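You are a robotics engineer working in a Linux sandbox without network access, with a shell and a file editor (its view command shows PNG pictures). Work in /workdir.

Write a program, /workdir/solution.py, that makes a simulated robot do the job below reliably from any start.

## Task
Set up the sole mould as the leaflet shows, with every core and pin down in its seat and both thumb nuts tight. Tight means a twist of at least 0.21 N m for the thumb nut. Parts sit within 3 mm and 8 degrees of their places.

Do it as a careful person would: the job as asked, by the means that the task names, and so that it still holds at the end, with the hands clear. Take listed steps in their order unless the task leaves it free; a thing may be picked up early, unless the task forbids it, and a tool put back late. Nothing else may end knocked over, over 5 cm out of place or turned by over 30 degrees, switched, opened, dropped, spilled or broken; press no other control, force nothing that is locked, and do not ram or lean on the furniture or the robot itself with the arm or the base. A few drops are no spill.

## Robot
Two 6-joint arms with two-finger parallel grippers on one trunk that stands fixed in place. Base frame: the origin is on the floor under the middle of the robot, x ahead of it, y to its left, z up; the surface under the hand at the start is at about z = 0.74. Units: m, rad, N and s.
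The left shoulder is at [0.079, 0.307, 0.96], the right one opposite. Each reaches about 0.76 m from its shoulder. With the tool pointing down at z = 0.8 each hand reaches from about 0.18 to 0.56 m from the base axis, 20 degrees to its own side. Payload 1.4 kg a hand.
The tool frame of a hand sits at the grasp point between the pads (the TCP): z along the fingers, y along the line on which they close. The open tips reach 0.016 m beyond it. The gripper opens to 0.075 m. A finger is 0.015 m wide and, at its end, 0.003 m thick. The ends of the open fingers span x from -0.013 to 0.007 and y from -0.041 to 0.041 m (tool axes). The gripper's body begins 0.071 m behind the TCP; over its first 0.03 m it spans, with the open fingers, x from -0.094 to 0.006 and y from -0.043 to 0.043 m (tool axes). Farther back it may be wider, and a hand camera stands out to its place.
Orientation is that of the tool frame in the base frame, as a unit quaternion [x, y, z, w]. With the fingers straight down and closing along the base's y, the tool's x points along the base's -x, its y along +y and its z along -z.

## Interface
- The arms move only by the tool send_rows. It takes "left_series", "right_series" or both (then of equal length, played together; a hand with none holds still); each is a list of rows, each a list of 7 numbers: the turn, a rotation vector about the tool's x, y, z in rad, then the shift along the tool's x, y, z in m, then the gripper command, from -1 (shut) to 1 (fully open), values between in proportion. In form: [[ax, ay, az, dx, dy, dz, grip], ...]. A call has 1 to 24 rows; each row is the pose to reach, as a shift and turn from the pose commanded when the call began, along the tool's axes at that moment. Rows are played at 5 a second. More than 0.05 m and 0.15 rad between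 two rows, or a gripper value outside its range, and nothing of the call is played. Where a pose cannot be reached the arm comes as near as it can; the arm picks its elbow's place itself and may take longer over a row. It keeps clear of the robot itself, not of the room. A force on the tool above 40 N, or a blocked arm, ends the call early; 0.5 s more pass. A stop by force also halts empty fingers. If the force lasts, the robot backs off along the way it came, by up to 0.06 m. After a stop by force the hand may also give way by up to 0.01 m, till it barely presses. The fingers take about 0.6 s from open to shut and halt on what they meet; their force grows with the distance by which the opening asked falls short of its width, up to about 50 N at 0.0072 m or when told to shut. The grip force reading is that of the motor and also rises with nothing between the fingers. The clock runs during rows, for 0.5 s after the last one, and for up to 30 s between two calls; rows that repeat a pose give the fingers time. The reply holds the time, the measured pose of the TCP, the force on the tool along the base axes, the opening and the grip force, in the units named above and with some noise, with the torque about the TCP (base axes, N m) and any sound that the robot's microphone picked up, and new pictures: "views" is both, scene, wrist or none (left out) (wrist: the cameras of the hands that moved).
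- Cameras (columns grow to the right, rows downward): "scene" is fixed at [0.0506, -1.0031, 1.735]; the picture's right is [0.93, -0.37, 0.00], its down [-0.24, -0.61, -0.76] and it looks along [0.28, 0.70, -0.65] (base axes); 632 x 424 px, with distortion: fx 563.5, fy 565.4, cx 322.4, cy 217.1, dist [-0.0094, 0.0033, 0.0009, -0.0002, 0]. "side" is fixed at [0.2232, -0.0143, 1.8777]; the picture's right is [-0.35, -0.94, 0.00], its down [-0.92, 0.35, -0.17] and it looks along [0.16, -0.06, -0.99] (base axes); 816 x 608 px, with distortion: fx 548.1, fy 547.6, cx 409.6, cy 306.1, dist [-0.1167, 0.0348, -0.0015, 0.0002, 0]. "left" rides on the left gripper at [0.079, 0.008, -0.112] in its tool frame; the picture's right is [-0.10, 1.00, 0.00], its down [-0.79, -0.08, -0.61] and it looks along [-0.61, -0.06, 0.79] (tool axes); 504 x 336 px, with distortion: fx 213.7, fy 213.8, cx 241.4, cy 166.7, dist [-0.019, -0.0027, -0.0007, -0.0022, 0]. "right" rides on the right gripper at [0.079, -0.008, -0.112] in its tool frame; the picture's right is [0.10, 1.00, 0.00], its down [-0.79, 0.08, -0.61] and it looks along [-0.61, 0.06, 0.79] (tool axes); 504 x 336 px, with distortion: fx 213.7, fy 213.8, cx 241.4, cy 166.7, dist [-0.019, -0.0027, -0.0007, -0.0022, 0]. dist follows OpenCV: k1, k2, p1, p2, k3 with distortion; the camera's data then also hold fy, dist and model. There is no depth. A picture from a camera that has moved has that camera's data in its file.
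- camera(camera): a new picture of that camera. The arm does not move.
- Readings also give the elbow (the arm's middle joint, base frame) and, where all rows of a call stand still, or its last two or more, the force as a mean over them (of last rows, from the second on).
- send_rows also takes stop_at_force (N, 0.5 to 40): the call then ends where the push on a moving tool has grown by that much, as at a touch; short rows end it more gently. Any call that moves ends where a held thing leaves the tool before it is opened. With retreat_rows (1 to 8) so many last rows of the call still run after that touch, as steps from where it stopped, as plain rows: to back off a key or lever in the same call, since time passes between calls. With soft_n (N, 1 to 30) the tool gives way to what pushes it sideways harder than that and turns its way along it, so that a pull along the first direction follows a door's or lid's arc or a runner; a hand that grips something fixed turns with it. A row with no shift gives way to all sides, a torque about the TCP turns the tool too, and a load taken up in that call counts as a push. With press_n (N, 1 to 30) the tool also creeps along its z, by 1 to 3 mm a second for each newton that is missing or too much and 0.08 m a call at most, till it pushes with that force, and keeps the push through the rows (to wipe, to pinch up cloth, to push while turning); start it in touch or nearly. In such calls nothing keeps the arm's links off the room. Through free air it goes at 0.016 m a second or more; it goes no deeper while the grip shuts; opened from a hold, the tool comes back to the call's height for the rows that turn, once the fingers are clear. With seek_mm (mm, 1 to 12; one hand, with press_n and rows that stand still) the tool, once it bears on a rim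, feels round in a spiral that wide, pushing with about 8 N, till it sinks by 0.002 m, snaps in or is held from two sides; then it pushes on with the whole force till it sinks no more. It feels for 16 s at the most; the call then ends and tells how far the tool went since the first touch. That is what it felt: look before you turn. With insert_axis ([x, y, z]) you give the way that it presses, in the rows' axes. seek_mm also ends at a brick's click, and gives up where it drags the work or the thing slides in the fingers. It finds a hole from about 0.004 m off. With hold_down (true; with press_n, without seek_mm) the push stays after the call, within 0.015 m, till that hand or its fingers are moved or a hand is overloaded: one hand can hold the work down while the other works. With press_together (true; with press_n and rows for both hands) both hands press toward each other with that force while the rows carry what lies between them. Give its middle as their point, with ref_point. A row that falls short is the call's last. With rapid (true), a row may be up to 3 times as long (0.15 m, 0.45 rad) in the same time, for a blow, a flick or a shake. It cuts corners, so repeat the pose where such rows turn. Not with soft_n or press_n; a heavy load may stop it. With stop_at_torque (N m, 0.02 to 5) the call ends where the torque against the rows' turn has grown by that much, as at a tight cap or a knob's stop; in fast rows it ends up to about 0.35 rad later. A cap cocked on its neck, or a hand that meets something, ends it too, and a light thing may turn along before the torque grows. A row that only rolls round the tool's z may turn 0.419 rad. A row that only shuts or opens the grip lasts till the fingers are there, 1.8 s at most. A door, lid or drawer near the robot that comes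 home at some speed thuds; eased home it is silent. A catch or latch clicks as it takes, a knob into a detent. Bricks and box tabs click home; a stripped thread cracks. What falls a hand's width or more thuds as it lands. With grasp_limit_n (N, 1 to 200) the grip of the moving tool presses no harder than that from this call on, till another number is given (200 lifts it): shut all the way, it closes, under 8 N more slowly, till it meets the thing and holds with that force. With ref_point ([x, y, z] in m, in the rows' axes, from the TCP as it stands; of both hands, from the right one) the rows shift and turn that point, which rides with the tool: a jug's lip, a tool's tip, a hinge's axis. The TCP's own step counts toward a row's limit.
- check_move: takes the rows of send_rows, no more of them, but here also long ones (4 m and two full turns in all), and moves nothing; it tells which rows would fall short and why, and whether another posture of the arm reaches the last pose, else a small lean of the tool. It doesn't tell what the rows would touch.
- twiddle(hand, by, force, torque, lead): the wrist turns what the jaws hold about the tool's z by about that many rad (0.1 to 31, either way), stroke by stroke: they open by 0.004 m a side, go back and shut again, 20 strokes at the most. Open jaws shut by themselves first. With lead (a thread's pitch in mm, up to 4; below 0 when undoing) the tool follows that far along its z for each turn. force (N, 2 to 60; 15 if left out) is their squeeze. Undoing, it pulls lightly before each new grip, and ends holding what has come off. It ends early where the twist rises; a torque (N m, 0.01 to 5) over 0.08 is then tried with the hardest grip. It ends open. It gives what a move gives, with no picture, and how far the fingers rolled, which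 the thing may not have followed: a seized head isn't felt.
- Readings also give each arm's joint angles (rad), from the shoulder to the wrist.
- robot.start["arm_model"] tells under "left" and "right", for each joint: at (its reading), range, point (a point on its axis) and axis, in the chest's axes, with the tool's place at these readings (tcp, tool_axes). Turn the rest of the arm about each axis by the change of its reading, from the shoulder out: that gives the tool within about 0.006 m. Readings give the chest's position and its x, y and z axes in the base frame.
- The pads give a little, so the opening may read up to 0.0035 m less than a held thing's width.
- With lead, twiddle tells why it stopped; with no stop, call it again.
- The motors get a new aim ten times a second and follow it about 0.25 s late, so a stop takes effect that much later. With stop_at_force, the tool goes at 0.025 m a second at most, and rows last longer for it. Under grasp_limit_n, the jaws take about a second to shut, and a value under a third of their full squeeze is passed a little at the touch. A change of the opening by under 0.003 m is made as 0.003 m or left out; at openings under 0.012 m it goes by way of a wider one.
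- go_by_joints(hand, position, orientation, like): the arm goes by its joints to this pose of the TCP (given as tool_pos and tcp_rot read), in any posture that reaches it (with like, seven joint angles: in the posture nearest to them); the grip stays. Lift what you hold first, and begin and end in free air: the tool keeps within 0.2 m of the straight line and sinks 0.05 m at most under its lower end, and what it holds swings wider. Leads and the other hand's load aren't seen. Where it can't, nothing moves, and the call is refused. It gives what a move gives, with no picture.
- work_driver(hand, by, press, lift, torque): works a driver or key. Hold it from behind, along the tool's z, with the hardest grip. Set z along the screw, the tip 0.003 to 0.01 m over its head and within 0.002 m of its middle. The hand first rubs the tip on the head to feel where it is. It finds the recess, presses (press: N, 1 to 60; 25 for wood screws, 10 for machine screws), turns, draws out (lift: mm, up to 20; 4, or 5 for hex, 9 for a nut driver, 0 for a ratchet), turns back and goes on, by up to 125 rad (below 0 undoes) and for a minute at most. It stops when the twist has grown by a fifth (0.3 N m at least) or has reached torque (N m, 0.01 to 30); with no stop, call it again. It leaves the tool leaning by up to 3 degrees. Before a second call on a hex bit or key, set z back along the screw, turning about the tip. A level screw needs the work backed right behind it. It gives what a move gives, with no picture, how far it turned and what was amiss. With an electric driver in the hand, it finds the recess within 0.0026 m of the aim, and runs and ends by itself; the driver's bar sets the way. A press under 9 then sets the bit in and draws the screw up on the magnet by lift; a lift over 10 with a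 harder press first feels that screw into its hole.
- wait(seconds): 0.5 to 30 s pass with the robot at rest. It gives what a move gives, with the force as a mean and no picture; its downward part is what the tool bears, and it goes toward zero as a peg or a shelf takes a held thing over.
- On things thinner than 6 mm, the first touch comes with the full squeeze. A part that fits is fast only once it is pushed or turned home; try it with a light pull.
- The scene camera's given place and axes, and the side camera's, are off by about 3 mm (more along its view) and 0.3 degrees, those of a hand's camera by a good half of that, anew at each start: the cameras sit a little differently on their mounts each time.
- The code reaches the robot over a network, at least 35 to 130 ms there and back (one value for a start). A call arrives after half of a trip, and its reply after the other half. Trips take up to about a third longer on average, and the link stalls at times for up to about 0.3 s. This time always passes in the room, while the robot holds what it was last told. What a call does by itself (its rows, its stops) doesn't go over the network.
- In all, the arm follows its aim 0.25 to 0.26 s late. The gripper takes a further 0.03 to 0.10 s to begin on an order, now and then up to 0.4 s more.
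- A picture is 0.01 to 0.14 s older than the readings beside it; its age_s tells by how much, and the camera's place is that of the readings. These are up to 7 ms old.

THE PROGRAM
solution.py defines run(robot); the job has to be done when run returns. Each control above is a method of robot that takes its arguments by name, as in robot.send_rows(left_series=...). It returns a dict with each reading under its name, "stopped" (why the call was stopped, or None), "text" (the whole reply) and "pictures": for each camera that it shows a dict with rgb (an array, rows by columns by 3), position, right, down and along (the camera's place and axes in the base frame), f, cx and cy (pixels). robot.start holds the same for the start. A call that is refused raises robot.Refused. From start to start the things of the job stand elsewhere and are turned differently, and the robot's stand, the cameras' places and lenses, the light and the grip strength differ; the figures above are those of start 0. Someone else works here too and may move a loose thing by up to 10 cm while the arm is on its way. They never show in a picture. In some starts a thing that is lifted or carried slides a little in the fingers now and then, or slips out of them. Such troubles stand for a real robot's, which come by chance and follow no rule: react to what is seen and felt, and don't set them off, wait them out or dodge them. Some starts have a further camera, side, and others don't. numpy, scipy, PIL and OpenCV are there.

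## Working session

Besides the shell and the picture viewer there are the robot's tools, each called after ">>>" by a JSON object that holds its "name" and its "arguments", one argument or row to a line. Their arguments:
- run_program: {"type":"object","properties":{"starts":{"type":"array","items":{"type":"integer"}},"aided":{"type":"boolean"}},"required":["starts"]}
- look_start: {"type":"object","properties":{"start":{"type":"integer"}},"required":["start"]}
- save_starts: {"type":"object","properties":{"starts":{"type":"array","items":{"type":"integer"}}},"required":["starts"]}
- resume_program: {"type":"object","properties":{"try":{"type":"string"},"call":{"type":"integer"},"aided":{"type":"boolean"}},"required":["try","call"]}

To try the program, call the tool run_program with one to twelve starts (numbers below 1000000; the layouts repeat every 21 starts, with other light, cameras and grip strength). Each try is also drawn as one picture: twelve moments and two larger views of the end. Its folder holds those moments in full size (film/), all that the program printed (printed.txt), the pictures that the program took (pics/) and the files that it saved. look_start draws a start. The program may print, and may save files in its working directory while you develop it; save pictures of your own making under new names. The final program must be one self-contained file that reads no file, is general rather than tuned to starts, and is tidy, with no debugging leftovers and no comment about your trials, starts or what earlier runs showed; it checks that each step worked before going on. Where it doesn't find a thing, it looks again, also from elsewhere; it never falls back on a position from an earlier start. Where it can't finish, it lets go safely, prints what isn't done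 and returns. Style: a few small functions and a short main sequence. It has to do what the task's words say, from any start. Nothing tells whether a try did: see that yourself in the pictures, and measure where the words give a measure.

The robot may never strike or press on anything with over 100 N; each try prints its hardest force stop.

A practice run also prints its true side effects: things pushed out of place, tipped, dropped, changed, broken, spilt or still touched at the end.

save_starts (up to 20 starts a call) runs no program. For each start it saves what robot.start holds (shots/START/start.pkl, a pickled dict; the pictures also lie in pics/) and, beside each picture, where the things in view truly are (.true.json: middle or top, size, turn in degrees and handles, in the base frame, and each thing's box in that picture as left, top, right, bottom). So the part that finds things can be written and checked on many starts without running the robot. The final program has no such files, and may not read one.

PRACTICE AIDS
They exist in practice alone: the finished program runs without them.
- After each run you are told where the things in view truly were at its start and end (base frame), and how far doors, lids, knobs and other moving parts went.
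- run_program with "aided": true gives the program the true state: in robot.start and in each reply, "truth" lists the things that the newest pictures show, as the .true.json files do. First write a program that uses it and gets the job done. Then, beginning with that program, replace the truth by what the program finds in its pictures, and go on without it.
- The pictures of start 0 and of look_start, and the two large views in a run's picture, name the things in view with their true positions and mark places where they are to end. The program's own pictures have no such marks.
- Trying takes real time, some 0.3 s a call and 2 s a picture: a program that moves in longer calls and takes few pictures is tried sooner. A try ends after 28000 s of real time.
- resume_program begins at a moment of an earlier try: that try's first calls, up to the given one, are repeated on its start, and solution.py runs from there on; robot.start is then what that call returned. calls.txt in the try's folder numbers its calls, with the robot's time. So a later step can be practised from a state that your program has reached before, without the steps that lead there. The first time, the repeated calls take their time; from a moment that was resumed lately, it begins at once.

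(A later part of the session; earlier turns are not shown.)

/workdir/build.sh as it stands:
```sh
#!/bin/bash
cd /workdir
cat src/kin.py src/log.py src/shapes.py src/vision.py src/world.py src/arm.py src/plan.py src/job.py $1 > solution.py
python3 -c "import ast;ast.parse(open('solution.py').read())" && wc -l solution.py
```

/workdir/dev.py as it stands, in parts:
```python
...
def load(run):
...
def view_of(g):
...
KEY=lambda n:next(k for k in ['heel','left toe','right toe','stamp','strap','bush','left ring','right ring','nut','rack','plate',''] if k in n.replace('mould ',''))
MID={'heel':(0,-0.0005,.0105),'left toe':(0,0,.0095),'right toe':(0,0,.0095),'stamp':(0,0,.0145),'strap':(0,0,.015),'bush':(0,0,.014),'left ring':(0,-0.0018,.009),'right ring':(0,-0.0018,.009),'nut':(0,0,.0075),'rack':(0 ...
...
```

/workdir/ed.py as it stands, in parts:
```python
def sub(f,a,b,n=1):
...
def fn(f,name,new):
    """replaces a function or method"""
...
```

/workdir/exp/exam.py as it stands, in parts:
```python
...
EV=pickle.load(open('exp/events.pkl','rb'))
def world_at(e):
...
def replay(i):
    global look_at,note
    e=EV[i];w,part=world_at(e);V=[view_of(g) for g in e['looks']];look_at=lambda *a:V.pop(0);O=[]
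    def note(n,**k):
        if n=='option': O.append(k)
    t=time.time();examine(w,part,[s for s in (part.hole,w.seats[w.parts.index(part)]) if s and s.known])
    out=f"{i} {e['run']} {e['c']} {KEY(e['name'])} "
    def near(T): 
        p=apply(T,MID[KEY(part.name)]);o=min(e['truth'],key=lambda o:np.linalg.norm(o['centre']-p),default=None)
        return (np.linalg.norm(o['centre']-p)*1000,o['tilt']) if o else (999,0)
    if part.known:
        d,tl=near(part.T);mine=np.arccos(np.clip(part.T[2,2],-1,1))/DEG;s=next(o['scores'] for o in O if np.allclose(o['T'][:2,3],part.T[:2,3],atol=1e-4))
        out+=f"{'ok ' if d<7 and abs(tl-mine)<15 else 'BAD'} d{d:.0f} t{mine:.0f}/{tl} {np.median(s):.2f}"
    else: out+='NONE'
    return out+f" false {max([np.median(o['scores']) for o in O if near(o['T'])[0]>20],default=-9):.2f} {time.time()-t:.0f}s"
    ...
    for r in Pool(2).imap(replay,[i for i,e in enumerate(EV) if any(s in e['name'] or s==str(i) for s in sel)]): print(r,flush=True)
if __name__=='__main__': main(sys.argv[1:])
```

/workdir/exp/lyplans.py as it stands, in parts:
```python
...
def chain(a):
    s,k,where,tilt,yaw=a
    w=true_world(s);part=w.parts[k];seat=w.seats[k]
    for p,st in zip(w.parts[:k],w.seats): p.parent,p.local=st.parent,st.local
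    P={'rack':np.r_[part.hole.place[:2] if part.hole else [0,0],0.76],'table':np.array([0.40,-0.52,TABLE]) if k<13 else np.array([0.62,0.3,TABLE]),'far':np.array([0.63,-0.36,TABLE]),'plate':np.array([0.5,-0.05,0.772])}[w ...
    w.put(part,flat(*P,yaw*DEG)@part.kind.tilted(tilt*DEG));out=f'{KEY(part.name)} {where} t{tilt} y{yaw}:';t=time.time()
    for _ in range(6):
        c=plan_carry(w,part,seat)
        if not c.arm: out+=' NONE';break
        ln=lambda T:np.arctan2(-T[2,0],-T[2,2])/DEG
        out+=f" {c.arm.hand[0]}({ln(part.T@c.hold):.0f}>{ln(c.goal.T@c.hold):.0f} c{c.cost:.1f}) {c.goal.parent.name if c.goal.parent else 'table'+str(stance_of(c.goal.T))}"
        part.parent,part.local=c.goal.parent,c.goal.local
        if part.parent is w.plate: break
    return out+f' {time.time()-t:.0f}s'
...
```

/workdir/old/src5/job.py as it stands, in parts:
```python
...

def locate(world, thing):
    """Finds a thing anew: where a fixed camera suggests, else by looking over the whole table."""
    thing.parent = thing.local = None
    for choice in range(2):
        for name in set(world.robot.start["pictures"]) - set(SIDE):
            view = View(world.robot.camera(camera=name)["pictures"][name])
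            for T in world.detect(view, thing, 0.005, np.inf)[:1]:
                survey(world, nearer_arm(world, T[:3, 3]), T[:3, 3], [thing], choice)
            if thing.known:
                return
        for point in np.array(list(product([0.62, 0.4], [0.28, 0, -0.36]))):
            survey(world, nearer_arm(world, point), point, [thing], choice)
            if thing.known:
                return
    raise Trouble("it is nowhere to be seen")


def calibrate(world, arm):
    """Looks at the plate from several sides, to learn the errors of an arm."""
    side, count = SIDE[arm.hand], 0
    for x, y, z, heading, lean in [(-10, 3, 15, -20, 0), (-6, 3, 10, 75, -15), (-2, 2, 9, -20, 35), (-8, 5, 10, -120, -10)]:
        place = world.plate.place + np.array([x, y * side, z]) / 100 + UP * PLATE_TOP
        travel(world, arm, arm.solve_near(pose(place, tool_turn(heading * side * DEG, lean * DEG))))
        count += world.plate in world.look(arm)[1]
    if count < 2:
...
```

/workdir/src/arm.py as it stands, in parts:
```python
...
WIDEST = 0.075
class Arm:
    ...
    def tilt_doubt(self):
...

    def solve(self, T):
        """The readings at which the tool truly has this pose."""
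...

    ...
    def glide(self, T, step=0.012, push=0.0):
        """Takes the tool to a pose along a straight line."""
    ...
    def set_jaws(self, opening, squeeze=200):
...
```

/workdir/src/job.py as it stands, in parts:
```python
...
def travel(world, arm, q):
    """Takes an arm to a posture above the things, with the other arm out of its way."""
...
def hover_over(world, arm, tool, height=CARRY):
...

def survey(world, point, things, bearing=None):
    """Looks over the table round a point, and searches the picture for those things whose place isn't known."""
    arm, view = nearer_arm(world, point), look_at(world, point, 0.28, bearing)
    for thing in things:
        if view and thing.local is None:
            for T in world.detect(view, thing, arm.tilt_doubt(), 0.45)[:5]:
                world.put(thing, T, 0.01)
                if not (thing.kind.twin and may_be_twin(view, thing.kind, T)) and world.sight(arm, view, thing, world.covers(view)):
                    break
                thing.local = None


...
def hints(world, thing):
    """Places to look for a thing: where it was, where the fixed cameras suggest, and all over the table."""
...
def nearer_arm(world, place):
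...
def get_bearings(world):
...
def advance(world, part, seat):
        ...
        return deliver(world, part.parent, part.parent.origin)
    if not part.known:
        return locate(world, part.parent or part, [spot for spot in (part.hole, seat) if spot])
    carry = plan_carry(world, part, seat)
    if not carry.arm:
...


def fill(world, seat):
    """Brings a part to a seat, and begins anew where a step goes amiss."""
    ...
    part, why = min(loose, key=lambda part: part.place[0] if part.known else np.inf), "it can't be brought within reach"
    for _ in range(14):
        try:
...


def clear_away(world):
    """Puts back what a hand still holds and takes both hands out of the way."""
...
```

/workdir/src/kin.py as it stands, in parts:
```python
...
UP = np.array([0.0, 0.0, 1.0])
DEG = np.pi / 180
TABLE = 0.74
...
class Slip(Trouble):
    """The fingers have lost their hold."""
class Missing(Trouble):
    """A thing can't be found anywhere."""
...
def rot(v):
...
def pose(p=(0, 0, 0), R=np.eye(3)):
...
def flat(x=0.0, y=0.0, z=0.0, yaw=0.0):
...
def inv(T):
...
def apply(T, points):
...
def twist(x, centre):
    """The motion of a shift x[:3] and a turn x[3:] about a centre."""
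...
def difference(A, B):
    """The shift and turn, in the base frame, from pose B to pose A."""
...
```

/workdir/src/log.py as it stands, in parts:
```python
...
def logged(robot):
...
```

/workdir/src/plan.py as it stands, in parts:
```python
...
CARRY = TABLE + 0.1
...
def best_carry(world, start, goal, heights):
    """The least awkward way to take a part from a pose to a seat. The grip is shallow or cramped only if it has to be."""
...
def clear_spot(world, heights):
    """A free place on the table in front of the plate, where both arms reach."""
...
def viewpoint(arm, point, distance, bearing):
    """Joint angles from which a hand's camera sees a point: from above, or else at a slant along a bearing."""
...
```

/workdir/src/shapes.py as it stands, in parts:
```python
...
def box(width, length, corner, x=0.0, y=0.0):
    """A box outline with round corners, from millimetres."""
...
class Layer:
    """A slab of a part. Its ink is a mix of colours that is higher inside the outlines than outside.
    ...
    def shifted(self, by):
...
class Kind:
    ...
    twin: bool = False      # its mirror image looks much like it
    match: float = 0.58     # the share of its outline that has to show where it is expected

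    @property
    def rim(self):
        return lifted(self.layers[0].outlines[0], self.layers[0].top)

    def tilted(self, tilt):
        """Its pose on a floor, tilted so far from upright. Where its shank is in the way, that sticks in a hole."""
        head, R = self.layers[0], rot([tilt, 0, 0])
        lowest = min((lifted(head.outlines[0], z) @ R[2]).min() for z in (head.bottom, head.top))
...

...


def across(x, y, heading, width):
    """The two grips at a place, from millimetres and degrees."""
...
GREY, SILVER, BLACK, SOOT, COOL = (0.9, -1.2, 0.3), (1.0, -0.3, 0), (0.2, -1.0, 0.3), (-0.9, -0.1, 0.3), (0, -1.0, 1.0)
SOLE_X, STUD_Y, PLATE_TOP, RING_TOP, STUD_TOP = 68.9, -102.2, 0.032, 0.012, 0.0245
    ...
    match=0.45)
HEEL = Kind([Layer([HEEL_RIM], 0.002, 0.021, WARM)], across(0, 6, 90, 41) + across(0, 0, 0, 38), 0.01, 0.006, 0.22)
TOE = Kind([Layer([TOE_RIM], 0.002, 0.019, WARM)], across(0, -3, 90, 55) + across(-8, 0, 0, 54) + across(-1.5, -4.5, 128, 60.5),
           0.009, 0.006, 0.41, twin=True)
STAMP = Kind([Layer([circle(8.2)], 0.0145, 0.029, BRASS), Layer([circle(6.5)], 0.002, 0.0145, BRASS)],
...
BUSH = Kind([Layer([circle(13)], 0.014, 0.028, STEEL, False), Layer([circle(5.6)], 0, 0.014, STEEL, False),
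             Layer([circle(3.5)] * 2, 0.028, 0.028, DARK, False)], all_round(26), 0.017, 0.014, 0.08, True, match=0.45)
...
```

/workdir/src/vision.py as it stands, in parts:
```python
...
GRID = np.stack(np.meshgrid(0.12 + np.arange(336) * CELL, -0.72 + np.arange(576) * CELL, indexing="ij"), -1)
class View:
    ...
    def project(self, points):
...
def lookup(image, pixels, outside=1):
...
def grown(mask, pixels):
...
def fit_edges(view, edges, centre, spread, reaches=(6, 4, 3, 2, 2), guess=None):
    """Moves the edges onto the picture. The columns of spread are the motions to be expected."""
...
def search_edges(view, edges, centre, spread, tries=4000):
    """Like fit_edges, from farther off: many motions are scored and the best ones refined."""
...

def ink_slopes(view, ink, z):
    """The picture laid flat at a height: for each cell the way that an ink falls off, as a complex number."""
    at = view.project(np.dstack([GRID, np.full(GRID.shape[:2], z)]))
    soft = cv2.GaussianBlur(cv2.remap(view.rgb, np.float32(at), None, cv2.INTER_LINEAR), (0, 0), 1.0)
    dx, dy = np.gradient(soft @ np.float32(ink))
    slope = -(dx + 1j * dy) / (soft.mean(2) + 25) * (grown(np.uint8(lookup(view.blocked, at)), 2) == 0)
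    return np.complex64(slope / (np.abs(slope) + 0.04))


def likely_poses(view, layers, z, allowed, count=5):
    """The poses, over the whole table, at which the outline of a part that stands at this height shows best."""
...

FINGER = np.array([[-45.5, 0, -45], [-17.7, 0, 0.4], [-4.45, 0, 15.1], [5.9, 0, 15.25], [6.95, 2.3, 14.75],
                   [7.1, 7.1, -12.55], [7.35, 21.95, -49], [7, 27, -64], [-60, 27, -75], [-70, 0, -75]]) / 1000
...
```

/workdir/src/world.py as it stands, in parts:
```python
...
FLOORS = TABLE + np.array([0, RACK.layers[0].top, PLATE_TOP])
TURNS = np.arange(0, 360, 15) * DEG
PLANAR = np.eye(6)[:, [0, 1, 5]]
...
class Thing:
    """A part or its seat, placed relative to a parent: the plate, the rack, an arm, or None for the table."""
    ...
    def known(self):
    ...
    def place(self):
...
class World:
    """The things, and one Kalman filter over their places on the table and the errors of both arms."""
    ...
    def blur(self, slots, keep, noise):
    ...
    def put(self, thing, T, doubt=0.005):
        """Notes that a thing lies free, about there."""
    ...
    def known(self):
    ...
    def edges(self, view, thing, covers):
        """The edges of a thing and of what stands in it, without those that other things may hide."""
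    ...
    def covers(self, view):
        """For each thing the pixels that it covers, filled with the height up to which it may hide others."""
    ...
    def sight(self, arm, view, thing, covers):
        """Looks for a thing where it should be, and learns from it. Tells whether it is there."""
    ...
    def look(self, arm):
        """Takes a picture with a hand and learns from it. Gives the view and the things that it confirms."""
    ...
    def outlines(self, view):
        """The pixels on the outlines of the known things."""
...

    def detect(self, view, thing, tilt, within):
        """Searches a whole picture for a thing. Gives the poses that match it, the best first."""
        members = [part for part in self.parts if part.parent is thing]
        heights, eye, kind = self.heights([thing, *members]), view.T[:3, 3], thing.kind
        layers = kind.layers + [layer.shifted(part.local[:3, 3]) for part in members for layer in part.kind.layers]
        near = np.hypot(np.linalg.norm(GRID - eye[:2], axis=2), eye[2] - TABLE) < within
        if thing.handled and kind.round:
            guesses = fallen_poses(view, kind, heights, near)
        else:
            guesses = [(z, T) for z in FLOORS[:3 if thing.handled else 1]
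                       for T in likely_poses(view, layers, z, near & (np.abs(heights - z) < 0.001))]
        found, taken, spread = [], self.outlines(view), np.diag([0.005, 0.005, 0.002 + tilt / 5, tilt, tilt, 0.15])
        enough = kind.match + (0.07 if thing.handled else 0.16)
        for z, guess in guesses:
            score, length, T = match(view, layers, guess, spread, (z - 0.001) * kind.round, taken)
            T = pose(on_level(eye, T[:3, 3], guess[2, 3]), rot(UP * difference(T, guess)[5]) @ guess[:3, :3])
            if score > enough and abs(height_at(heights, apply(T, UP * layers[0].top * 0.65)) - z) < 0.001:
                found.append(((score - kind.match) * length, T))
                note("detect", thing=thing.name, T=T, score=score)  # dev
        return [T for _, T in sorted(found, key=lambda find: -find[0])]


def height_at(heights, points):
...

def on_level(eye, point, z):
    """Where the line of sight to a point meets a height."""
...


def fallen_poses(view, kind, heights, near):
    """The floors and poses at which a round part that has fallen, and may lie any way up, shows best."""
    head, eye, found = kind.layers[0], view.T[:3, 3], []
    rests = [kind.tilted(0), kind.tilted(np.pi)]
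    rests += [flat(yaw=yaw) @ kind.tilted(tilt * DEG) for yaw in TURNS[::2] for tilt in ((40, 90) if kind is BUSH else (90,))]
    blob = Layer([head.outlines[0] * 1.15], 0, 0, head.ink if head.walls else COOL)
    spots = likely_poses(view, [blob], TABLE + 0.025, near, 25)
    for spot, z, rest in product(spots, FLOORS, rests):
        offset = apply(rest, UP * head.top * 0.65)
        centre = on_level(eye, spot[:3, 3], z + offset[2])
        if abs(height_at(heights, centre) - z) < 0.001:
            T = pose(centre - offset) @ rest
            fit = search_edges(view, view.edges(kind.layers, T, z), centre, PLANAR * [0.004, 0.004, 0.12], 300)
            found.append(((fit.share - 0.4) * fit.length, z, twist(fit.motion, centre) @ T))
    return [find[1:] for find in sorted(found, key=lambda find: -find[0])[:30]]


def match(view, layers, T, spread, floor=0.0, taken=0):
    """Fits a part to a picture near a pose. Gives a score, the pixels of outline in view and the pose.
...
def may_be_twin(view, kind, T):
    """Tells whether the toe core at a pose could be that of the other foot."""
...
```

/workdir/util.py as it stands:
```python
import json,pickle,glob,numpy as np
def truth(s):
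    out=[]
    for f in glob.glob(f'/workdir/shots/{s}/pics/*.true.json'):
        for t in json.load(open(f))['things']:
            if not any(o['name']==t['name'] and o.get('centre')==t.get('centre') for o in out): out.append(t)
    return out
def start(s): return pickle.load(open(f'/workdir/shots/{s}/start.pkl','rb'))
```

```bash
cd /workdir; python3 - <<'E'
from ed import *
sub('shapes','''    match: float = 0.58     # the share of its outline that has to show where it is expected
''','''    match: float = 0.58     # the share of its outline that has to show where it is expected
    marks: tuple = ()       # further layers, which tell its upper side from the lower one
''')
sub('shapes','''        """Its pose on a floor, tilted so far from upright. Where its shank is in the way, that sticks in a hole."""
        head, R = self.layers[0], rot([tilt, 0, 0])''','''        """Its pose on a floor, tilted toward its flatter side. Where its shank is in the way, that sticks in a hole."""
        head, R = self.layers[0], rot([-tilt if self.rim[:, 1].mean() > 0.001 else tilt, 0, 0])''')
sub('shapes','''across(0, 0, 0, 38), 0.01, 0.006, 0.22)''','''across(0, 0, 0, 38), 0.01, 0.006, 0.22,
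            marks=(Layer([box(11, 11, 1, 0, 1.8)], 0.021, 0.021, SILVER, False),))''')
sub('shapes','''0.009, 0.006, 0.41, twin=True)''','''0.009, 0.006, 0.41, twin=True, marks=(Layer([box(11, 11, 1, 0, -1.2)], 0.019, 0.019, SILVER, False),))''')
fn('world','detect','''
    def detect(self, view, thing, tilt, within):
        """Searches a whole picture for a thing. Gives the poses that match it, the best first."""
        members = [part for part in self.parts if part.parent is thing]
        heights, eye, kind = self.heights([thing, *members]), view.T[:3, 3], thing.kind
        layers = kind.layers + [layer.shifted(part.local[:3, 3]) for part in members for layer in part.kind.layers]
        near = np.hypot(np.linalg.norm(GRID - eye[:2], axis=2), eye[2] - TABLE) < within
        floors, enough, guesses = FLOORS[:1], kind.match + 0.16, []
        if thing.handled:
            near &= cv2.blur(np.float32(shows_table(view) | (heights > TABLE + 0.001)), (25, 25)) > 0.4
            floors, enough, guesses = FLOORS, kind.match, fallen_poses(view, kind, heights, near)
        guesses += [(z, T) for z in floors for T in likely_poses(view, layers, z, near & is_floor(heights, z))]
        found, taken, spread = [], self.outlines(view), np.diag([0.005, 0.005, 0.002 + tilt / 5, tilt, tilt, 0.15])
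        for z, guess in guesses:
            score, length, T = match(view, layers, guess, spread, (z - 0.001) * kind.round, taken)
            T = pose(on_level(eye, T[:3, 3], guess[2, 3]), rot(UP * difference(T, guess)[5]) @ guess[:3, :3])
            if score > enough and is_floor(height_at(heights, apply(T, kind.middle)), z):
                found.append(((score - kind.match + 0.1 * thing.handled) * length, T))
                note("detect", thing=thing.name, T=T, score=score)  # dev
        return [T for _, T in sorted(found, key=lambda find: -find[0])]
''')
sub('shapes','''    def tilted(self''','''    @property
    def middle(self):
        return UP * self.layers[0].top * 0.65

    def tilted(self''')
sub('world','''def on_level(eye''','''def is_floor(heights, z):
    """Tells where the floor is at a level, with nothing higher than a ring on it."""
    return (heights > z - 0.001) & (heights < z + RING_TOP + 0.0005)


def on_level(eye''')
fn('world','fallen_poses','''
def fallen_poses(view, kind, heights, near):
    """The floors and poses at which a part that has fallen, and may lie any way up, shows best."""
    head, eye, found = kind.layers[0], view.T[:3, 3], []
    rests = [flat(yaw=yaw) @ kind.tilted(tilt * DEG) for tilt in ((0, 40, 90, 180) if kind is BUSH else (0, 90, 180))
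             for yaw in (TURNS[::2] if tilt % 180 or not kind.round else [0])]
    blob = Layer([head.outlines[0] * 1.15], 0, 0, head.ink if head.walls else COOL)
    for spot, z, rest in product(likely_poses(view, [blob], TABLE + 0.025, near, 25 if kind.round else 6), FLOORS, rests):
        offset = apply(rest, kind.middle)
        centre = on_level(eye, spot[:3, 3], z + offset[2])
        if is_floor(height_at(heights, centre), z):
            T = pose(centre - offset) @ rest
            fit = search_edges(view, view.edges(kind.layers, T, z), centre, PLANAR * [0.004, 0.004, 0.12], 300)
            found.append(((fit.share - 0.4) * fit.length, z, twist(fit.motion, centre) @ T))
    return [find[1:] for find in sorted(found, key=lambda find: -find[0])[:30]]
''')
sub('vision','''def ink_slopes(view, ink, z):
    """The picture laid flat at a height: for each cell the way that an ink falls off, as a complex number."""
    at = view.project(np.dstack([GRID, np.full(GRID.shape[:2], z)]))
    soft = cv2.GaussianBlur(cv2.remap(view.rgb, np.float32(at), None, cv2.INTER_LINEAR), (0, 0), 1.0)
    dx, dy = np.gradient(soft @ np.float32(ink))
    slope = -(dx + 1j * dy) / (soft.mean(2) + 25) * (grown(np.uint8(lookup(view.blocked, at)), 2) == 0)
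''','''def laid_flat(view, z):
    """The colour that a picture shows at a height over each cell of the table, and the cells that it shows."""
    at = view.project(np.dstack([GRID, np.full(GRID.shape[:2], z)]))
    colours = cv2.GaussianBlur(cv2.remap(view.rgb, np.float32(at), None, cv2.INTER_LINEAR), (0, 0), 1.0)
    return colours, grown(np.uint8(lookup(view.blocked, at)), 2) == 0


def shows_table(view):
    colours = laid_flat(view, TABLE)[0]
    return colours[..., 1] > 1.12 * colours[..., 0] + 3


def ink_slopes(view, ink, z):
    """For each cell the way that an ink falls off, as a complex number."""
    colours, shown = laid_flat(view, z)
    dx, dy = np.gradient(colours @ np.float32(ink))
    slope = -(dx + 1j * dy) / (colours.mean(2) + 25) * shown
''')
sub('vision','''FINGER = np.array(''','''def triangulate(views, layers, T):
    """The pose near T, at any height and leaning any way, at which a part fits several pictures."""
    spread = np.diag(np.repeat([0.006, 0.25], 3))
    for reach in (8, 8, 6, 6, 4, 4, 3, 2):
        fits = [fit_edges(view, view.edges(layers, T), T[:3, 3], spread, (reach,)) for view in views]
        info = sum(fit.info for fit in fits) + np.linalg.inv(spread) ** 2
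        T = twist(np.linalg.solve(info, sum(fit.info @ fit.motion for fit in fits)), T[:3, 3]) @ T
    return T


FINGER = np.array(''')
fn('job','look_at','''
def views_of(world, point, distance, bearings):
    """Takes the nearer hand's camera round a point, and gives the views that it gets to."""
    arm, views = nearer_arm(world, point), []
    postures = [viewpoint(arm, np.r_[point[:2], TABLE + 0.02], distance, bearing) for bearing in bearings]
    arm.jaws = WIDEST
    for q in dict.fromkeys(tuple(q) for q in postures if q is not None):
        travel(world, arm, np.array(q))
        views.append(world.look(arm)[0])
    return views
''')
fn('job','survey','''
def survey(world, point, things, bearing=None):
    """Looks over the table round a point, and searches the picture for those things whose place isn't known."""
    arm = nearer_arm(world, point)
    for view, thing in product(views_of(world, point, 0.28, [bearing]), things):
        for T in world.detect(view, thing, arm.tilt_doubt(), 0.45)[:5] if thing.local is None else []:
            world.put(thing, T, 0.01)
            if not (thing.kind.twin and may_be_twin(view, thing.kind, T)) and world.sight(arm, view, thing, world.covers(view)):
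                break
            thing.local = None
''')
fn('job','examine','''
def examine(world, part, point, spots):
    """Looks at a point from three sides. Tells how a fallen part lies round there or in one of the spots, if it does."""
    kind, layers, found = part.kind, [*part.kind.layers, *part.kind.marks], [(0, None)]
    views, heights = views_of(world, point, 0.17 + kind.rim[:, 1].max(), (-95, 0, 95)), world.heights()
    resting = [T for view in views for T in world.detect(view, part, 0.003, 0.4)[:8]]
    leaning = [triangulate(views, layers, T) for T in resting if len(views) > 1]
    leaning = [T for T in leaning if 0.003 < apply(T, kind.middle)[2] - height_at(heights, apply(T, kind.middle)) < 0.035]
    options = [(spot, 0) for spot in spots] + [(replace(part, local=T), 0) for T in resting] + [(replace(part, local=T), 0.12) for T in leaning]
    for spot, handicap in options if views else []:
        floor = (world.floor(spot.place) - 0.001) * kind.round
        fits = [match(view, layers, spot.T, PLANAR * [0.003, 0.003, 0.05], floor) for view in views]
        scores = np.array([score - np.sum((T[:3, 3] - spot.place) ** 2) / 0.012 ** 2 for score, _, T in fits]) - kind.match - handicap
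        note("option", thing=part.name, T=spot.T, spot=spot.parent and spot.parent.name, scores=scores, lengths=np.array([f[1] for f in fits]) / 1000, free=handicap)  # dev
        if np.median(scores) > -0.08:
            found.append(((scores + 0.1) @ [length for _, length, _ in fits], spot))
    return max(found, key=lambda find: find[0])[1]
''')
fn('job','locate','''
def locate(world, thing):
    """Finds a thing that stands on the table."""
    for bearing in (None, -60, 60):
        for point in hints(world, thing):
            survey(world, point, [thing], bearing)
            if thing.known:
                return
    raise Missing("it is nowhere to be seen")


def locate_fallen(world, part, spots):
    """Finds a part that may have fallen, maybe into one of the spots. A find counts once it has been seen from close by."""
    for point in hints(world, part):
        spot = examine(world, part, point, spots)
        if spot and np.linalg.norm(spot.place[:2] - point[:2]) > 0.05:
            spot = examine(world, part, spot.place, spots)
        if spot:
            world.put(part, spot.T)
            part.parent, part.local = spot.parent, spot.local
            note("found", thing=part.name, T=spot.T, spot=spot.parent and spot.parent.name)  # dev
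            return
    raise Missing("it is nowhere to be seen")
''')
sub('job','''    if not part.known:
        return locate(world, part.parent or part, [spot for spot in (part.hole, seat) if spot])
''','''    if part.local is None and part.handled:
        return locate_fallen(world, part, [spot for spot in (part.hole, seat) if spot and spot.known])
    if not part.known:
        return locate(world, part.parent or part)
''')
E
python3 - <<'E'
s=open('/workdir/exp/exam.py').read()
s=s.replace('global look_at,note','global views_of,note').replace('look_at=lambda *a:V.pop(0)','V=[v for i,v in enumerate(V) if all(np.abs(difference(v.T,u.T)).max()>0.04 for u in V[:i])];views_of=lambda *a:V')
s=s.replace("examine(w,part,[s for s in (part.hole,w.seats[w.parts.index(part)]) if s and s.known])","spot=examine(w,part,None,[s for s in (part.hole,w.seats[w.parts.index(part)]) if s and s.known]);part.local=spot and spot.T")
s=s.replace("s=next(o['scores'] for o in O if np.allclose(o['T'][:2,3],part.T[:2,3],atol=1e-4))","s,fr=next((o['scores'],o['free']) for o in O if np.allclose(o['T'],part.T,atol=1e-6))").replace("{np.median(s):.2f}","{np.median(s):.2f}{' FREE'*(fr>0)}")
open('/workdir/exp/exam.py','w').write(s)
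E
OMP_NUM_THREADS=1 timeout 570 python3 exp/exam.py ' '
```

```text
0 016_start2 50 stamp ok  d1 t90/90 0.33 false -0.08 10s
1 016_start2 389 strap ok  d0 t90/90 0.33 false -0.09 11s
2 016_start2 745 bush ok  d2 t40/40 0.21 false -0.45 19s
3 016_start2 764 bush ok  d1 t40/41 0.36 false -0.45 18s
4 016_start2 821 nut ok  d3 t0/0 0.16 false -0.21 9s
5 016_start6 50 stamp ok  d1 t90/88 0.16 false -0.50 11s
6 016_start6 70 strap ok  d1 t0/0 0.40 false -0.21 10s
7 016_start6 114 bush ok  d1 t40/41 0.38 false -0.02 19s
8 016_start6 147 bush ok  d1 t90/90 0.19 false -0.30 20s
9 016_start6 155 bush ok  d3 t90/90 0.15 false -0.09 20s
10 016_start6 273 nut ok  d1 t180/180 0.40 false -0.58 12s
11 016_start6 284 nut ok  d1 t180/180 0.40 false -0.64 13s
12 016_start8 51 stamp ok  d1 t90/91 0.25 false -0.41 12s
13 016_start8 191 stamp ok  d4 t0/0 0.28 false -0.50 11s
14 016_start8 237 strap ok  d1 t90/90 0.26 false -0.29 11s
15 016_start8 257 bush ok  d2 t40/40 0.10 false -0.08 19s
16 016_start8 265 bush ok  d1 t40/40 0.21 false -0.07 19s
17 016_start8 284 bush ok  d2 t90/90 0.15 false -0.08 20s
18 016_start8 295 bush ok  d1 t90/90 0.16 false -0.04 19s
19 016_start8 374 nut ok  d0 t42/42 0.20 FREE false -0.58 14s
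20 016_start8 396 nut ok  d0 t44/42 0.17 FREE false -0.58 15s
21 016_start8 406 nut ok  d0 t43/42 0.23 FREE false -0.25 14s
22 016_start8 432 nut BAD d4 t113/42 0.05 FREE false -0.39 14s
23 016_start12 50 stamp ok  d1 t90/91 0.23 false -0.50 11s
24 016_start12 385 strap ok  d0 t0/0 0.41 false -0.20 10s
25 016_start12 431 bush ok  d0 t0/0 0.51 false -0.45 18s
26 016_start12 450 bush ok  d1 t0/0 0.51 false 0.31 19s
27 016_start12 495 nut ok  d1 t0/0 0.27 false -0.58 9s
28 016_start17 50 stamp ok  d2 t90/90 0.24 false -0.50 10s
29 016_start17 377 strap ok  d1 t90/90 0.19 false -0.10 9s
30 016_start17 733 bush ok  d2 t40/40 0.11 false -0.45 18s
31 016_start17 750 bush NONE false -0.23 16s
32 016_start17 787 bush ok  d2 t40/40 0.07 false -0.45 18s
33 016_start17 839 nut ok  d1 t180/180 0.41 false -0.03 12s
34 016_start17 863 nut ok  d1 t0/0 -0.06 false -0.58 13s
35 016_start17 872 nut ok  d1 t0/0 0.41 false -0.36 12s
36 016_start19 51 stamp ok  d1 t180/180 0.25 false -0.50 10s
37 016_start19 71 strap ok  d1 t0/0 0.30 false -0.23 10s
38 016_start19 117 bush ok  d1 t40/40 0.28 false -0.45 17s
39 016_start19 142 bush ok  d1 t40/40 0.23 false -0.45 18s
40 016_start19 187 nut ok  d1 t90/90 0.31 false -0.58 13s
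41 016_start19 201 nut ok  d1 t0/0 0.39 false -0.07 12s
42 017_start20 340 bush ok  d0 t180/180 0.39 false 0.01 20s
43 017_start20 353 bush ok  d0 t180/180 0.47 false -0.45 19s
44 017_start20 379 bush ok  d2 t90/90 0.03 false -0.02 25s
45 017_start20 415 bush BAD d640 t90/90 0.00 false 0.00 17s
46 017_start24 496 nut ok  d1 t0/0 0.41 false -0.58 14s
47 017_start26 88 heel ok  d1 t0/0 0.29 false -0.58 8s
48 017_start26 108 heel ok  d1 t180/180 0.31 false -0.58 6s
49 017_start26 225 stamp ok  d1 t90/90 0.35 false -0.17 10s
50 017_start26 248 stamp ok  d1 t90/90 0.29 false -0.26 10s
```

```bash
cd /workdir; cat > /tmp/c.py <<'E'
__name__='x'
exec(open('exp/exam.py').read())
__name__='__main__'
def opts(i):
    global views_of,note
    e=EV[i];w,part=world_at(e);V=[view_of(g) for g in e['looks']];V=[v for i,v in enumerate(V) if all(np.abs(difference(v.T,u.T)).max()>0.04 for u in V[:i])];views_of=lambda *a:V;O=[]
    def note(n,**k):
        if n=='option': O.append(k)
    examine(w,part,None,[s for s in (part.hole,w.seats[w.parts.index(part)]) if s and s.known])
    for o in O:
        p=apply(o['T'],MID[KEY(part.name)]);t=min(e['truth'],key=lambda o:np.linalg.norm(o['centre']-p),default=None)
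        o['d'],o['dt']=(np.linalg.norm(t['centre']-p)*1000,abs(t['tilt']-np.arccos(np.clip(o['T'][2,2],-1,1))/DEG)) if t else (999,0)
    return O
from multiprocessing import Pool
cv2.setNumThreads(1)
pickle.dump(Pool(2).map(opts,range(len(EV)),1),open('exp/opts.pkl','wb'))
E
OMP_NUM_THREADS=1 timeout 570 python3 /tmp/c.py; python3 - <<'E'
import pickle,numpy as np
R=pickle.load(open('/workdir/exp/opts.pkl','rb'))
f=lambda o:(o['scores']+0.1)@o['lengths']*1000
m=lambda o:o['scores']@o['lengths']/(o['lengths'].sum()+1e-9)
for i,O in enumerate(R):
    t=max([o for o in O if o['d']<7 and o['dt']<15],key=f,default=None);b=max([o for o in O if o['d']>20],key=f,default=None);n=max([o for o in O if o['d']<=20 and (o['d']>=7 or o['dt']>=15)],key=f,default=None)
    print(i,*[f"{f(o):.0f},{m(o):.2f}" if o else '-' for o in (t,n,b)],end=' | ' if i%3<2 else '\n')
E
```

```text
0 92,0.38 - 13,0.04 | 1 105,0.34 0,-0.10 15,0.03 | 2 68,0.22 34,0.05 0,0.00
3 81,0.26 28,0.02 0,0.00 | 4 66,0.16 26,0.01 0,0.00 | 5 82,0.20 70,0.16 0,0.00
6 87,0.37 -1,-0.10 8,-0.03 | 7 78,0.28 38,0.05 26,0.17 | 8 84,0.20 43,0.05 25,0.15
9 88,0.19 10,-0.07 1,-0.08 | 10 192,0.40 133,0.24 -80,-0.53 | 11 171,0.38 108,0.19 -137,-0.62
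12 98,0.26 16,-0.04 0,0.00 | 13 60,0.29 41,0.14 0,0.00 | 14 87,0.27 41,0.08 14,0.12
15 54,0.13 29,0.04 13,0.08 | 16 85,0.20 -5,-0.12 28,0.17 | 17 59,0.15 9,-0.06 11,0.04
18 60,0.17 3,-0.09 28,0.03 | 19 73,0.16 52,0.08 -37,-0.54 | 20 72,0.15 67,0.12 -12,-0.58
21 83,0.20 60,0.12 -7,-0.14 | 22 -2,-0.11 14,-0.05 -6,-0.15 | 23 90,0.24 -35,-0.33 0,0.00
24 67,0.42 45,0.17 22,0.07 | 25 229,0.49 28,-0.00 -11,-0.29 | 26 234,0.51 32,0.03 7,-0.00
27 90,0.27 31,0.03 0,0.00 | 28 67,0.33 7,-0.05 0,0.00 | 29 69,0.19 19,-0.02 6,-0.05
30 37,0.06 7,-0.07 13,0.07 | 31 - 0,0.00 31,0.26 | 32 21,-0.01 -6,-0.12 5,-0.01
33 143,0.41 112,0.29 0,0.00 | 34 66,0.28 47,0.23 -61,-0.67 | 35 185,0.41 111,0.21 3,-0.06
36 69,0.26 28,0.04 0,0.00 | 37 71,0.30 3,-0.08 0,0.00 | 38 77,0.23 45,0.04 0,0.00
39 75,0.22 21,0.00 0,0.00 | 40 127,0.27 - 0,0.00 | 41 174,0.39 103,0.19 5,-0.08
42 85,0.32 33,0.03 16,0.02 | 43 157,0.46 19,0.00 17,0.06 | 44 39,0.10 -1,-0.11 17,0.06
45 - - 4,-0.08 | 46 187,0.41 112,0.21 0,0.00 | 47 162,0.26 122,0.25 -70,-0.45
48 181,0.28 110,0.08 0,0.00 | 49 88,0.28 -2,-0.11 0,0.00 | 50 90,0.26 14,-0.04 0,0.00
```

```bash
cd /workdir; python3 - <<'E'
from ed import *
sub('job','[*part.kind.layers, *part.kind.marks], [(0, None)]','[*part.kind.layers, *part.kind.marks], [(20, None)]')
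E
cat > /tmp/c.py <<'E'
__name__='x'
exec(open('exp/lyplans.py').read().replace("'table':np.array([0.40,-0.52,TABLE]) if k<13 else np.array([0.62,0.3,TABLE])","'table':np.array([0.33,0.1,TABLE]),'own':part.place"))
__name__='__main__';chain.__module__='__main__'
from multiprocessing import Pool
A=[(2,k,wh,t,y) for k in (1,2) for wh in ('own',) for t in (180,90,24) for y in (0,90,200)]
for r in Pool(2).imap(chain,A): print(r,flush=True)
E
OMP_NUM_THREADS=1 timeout 570 python3 /tmp/c.py
```

```text
heel own t180 y0: l(-34>45 c5.8) table1 r(-4>7 c3.5) table1 r(-37>42 c2.3) table0 r(4>15 c0.6) plate 21s
heel own t180 y90: l(42>-37 c5.9) table1 l(-7>4 c3.5) table1 l(-37>42 c2.3) table0 r(4>15 c0.6) plate 24s
heel own t180 y200: l(-34>45 c5.9) table1 r(-4>7 c3.5) table1 r(-37>42 c2.3) table0 r(4>15 c0.6) plate 21s
heel own t90 y0: l(-37>42 c2.3) table0 r(4>15 c0.6) plate 2s
heel own t90 y90: l(42>-37 c2.4) table0 r(4>15 c0.6) plate 1s
heel own t90 y200: l(-37>42 c2.4) table0 r(4>15 c0.6) plate 1s
heel own t24 y0: l(28>52 c2.8) plate 0s
heel own t24 y90: l(13>-11 c2.0) table0 r(13>13 c0.8) plate 1s
heel own t24 y200: l(28>52 c2.8) plate 0s
left toe own t180 y0: l(37>-42 c6.5) table1 l(4>-7 c3.5) table1 l(-37>42 c2.3) table0 r(1>12 c4.0) table0 l(42>42 c2.9) plate 27s
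left toe own t180 y90: l(16>16 c8.2) table2 l(-34>45 c5.9) table1 l(-4>7 c3.5) table1 l(-37>42 c2.3) table0 r(1>12 c4.0) table0 l(42>42 c2.9) plate 51s
left toe own t180 y200: l(40>-39 c6.5) table1 l(4>-7 c3.5) table1 l(-37>42 c2.3) table0 r(1>12 c4.0) table0 l(42>42 c2.9) plate 28s
left toe own t90 y0: l(40>-39 c3.2) table0 l(1>1 c4.0) table0 l(42>42 c2.9) plate 4s
left toe own t90 y90: l(16>16 c3.7) table1 l(-37>42 c2.3) table0 r(1>12 c4.0) table0 l(42>42 c2.9) plate 18s
left toe own t90 y200: l(40>-39 c3.3) table0 l(1>1 c4.0) table0 l(42>42 c2.9) plate 4s
left toe own t24 y0: l(16>16 c4.2) table0 l(42>42 c2.9) plate 2s
left toe own t24 y90: l(16>40 c4.4) table0 l(42>42 c2.9) plate 1s
left toe own t24 y200: l(13>13 c4.2) table0 l(42>42 c2.9) plate 2s
```

```bash
cd /workdir; python3 - <<'E'
from ed import *
sub('job','for _ in range(14):','for _ in range(24):')
E
cat > exp/e9.py <<'E'


def run(robot):
    global take, tighten
    robot = logged(robot)
    world = World(robot)
    get_bearings(world)
    rng = np.random.default_rng(int(abs(world.plate.place[0]) * 1e9) % 100000)
    real_take, drops = take, [None]
    tighten = lambda world, part: None

    def take(world, part, carry):
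        how, drops[0] = drops[0], None
        if how == "flip":
            heights = world.heights([part])
            spot = flat(*clear_spot(world, heights) + rng.uniform(-0.01, 0.01, 2), TABLE + 0.05)
            ways = [best_carry(world, part.T, Thing(part.name, part.kind, None, spot @ flat(yaw=y) @ part.kind.tilted(115 * DEG)), heights) for y in TURNS[::3]]
            way = min(ways, key=lambda w: w.cost)
            carry, how = (way, how) if way.arm else (carry, "ring")
        real_take(world, part, carry)
        arm = carry.arm
        if how == "flip":
            hover_over(world, arm, carry.goal.T @ inv(part.local), CARRY + 0.01)
            arm.glide(carry.goal.T @ inv(part.local))
        if how == "ring":
            ring = world.parts[11]
            at = apply(ring.T, ring.kind.rim)
            at = at[np.argmin(np.linalg.norm(at - part.place, axis=1))]
            arm.glide(pose(np.r_[(at - part.place)[:2] + rng.uniform(-0.008, 0.008, 2), -0.04]) @ arm.T)
        if how == "here":
            arm.glide(twist(np.r_[rng.uniform(-0.01, 0.01, 2), rng.uniform(-0.03, 0.0), rng.uniform(-0.15, 0.15, 3)], arm.place) @ arm.T)
        if how == "plate":
            hover_over(world, arm, pose(np.r_[rng.uniform(-0.03, 0.0), rng.uniform(-0.03, 0.03), 0]) @ carry.goal.T @ inv(part.local))
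        if how:
            arm.held = None
            arm.set_jaws(WIDEST)
            raise Slip("dropped")

    for k, how in ((0, "flip"), (1, "ring"), (2, "flip"), (4, "here"), (6, "here"), (7, "plate"), (10, "here"), (12, "plate")):
        drops[0] = how
        try:
            fill(world, world.seats[k])
            print(world.seats[k].name, "done")
        except Trouble as t:
            print(world.seats[k].name, "FAILED", t)
            clear_away(world)
E
./build.sh exp/e9.py; OMP_NUM_THREADS=1 timeout 400 python3 mock.py 2 1 0.0 | tail -40
```

```text
1779 solution.pyTraceback (most recent call last):
  File "/workdir/mock.py", line 95, in <module>
    M=Mock(int(sys.argv[1]),int(sys.argv[2]),float(sys.argv[3]));t0=time.time();run(M)
                                                                                ~~~^^^
  File "solution.py", line 1775, in run
  File "solution.py", line 1694, in fill
  File "solution.py", line 1683, in advance
  File "solution.py", line 1760, in take
  File "solution.py", line 67, in apply
    was,a.opening=a.opening,want
                               ^
TypeError: 'NoneType' object is not subscriptable
```

```bash
cd /workdir; sed -i 's/^    get_bearings(world)$/    get_bearings(world)\n    if not world.parts[11].known:\n        locate(world, world.parts[11])/' exp/e9.py; ./build.sh exp/e9.py; OMP_NUM_THREADS=1 timeout 500 python3 mock.py 2 1 0.0 2>&1| tail -40
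```

```text
1781 solution.py
left toe core done
209 trouble right size stamp dropped  
215 found right size stamp  None 0
left size stamp done
262 trouble right strap pin of the left sole dropped  
268 found right strap pin of the left sole  None 0
left strap pin of the left sole done
335 trouble left strap pin of the left sole dropped  
342 found left strap pin of the left sole  None 0
right strap pin of the left sole done
388 trouble sprue bush dropped  
394 found sprue bush  None 0
441 trouble sprue bush it doesn't go into its seat  
494 trouble sprue bush it doesn't go into its seat  
547 trouble sprue bush it doesn't go into its seat  
600 trouble sprue bush it doesn't go into its seat  
653 trouble sprue bush it doesn't go into its seat  
706 trouble sprue bush it doesn't go into its seat  
759 trouble sprue bush it doesn't go into its seat  
812 trouble sprue bush it doesn't go into its seat  
865 trouble sprue bush it doesn't go into its seat  
918 trouble sprue bush it doesn't go into its seat  
934 trouble sprue bush the jaws didn't close on it  
941 found sprue bush  None 2
sprue bush FAILED the jaws didn't close on it
955 trouble right ring dropped  
961 found right ring  None 0
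1008 trouble right ring it doesn't go into its seat  
1060 trouble right ring it doesn't go into its seat  
1112 trouble right ring it doesn't go into its seat  
1164 trouble right ring it doesn't go into its seat  
1216 trouble right ring it doesn't go into its seat  
1268 trouble right ring it doesn't go into its seat  
1320 trouble right ring it doesn't go into its seat  
1372 trouble right ring it doesn't go into its seat  
1424 trouble right ring it doesn't go into its seat  
1476 trouble right ring it doesn't go into its seat  
1528 trouble right ring it doesn't go into its seat  
right ring FAILED it doesn't go into its seat
1536 calls 205 s; not seated: ['right toe core', 'left size stamp', 'left strap pin of the right sole', 'right strap pin of the right sole', 'sprue bush', 'left ring', 'right ring', 'left thumb nut', 'right thumb nut']
```

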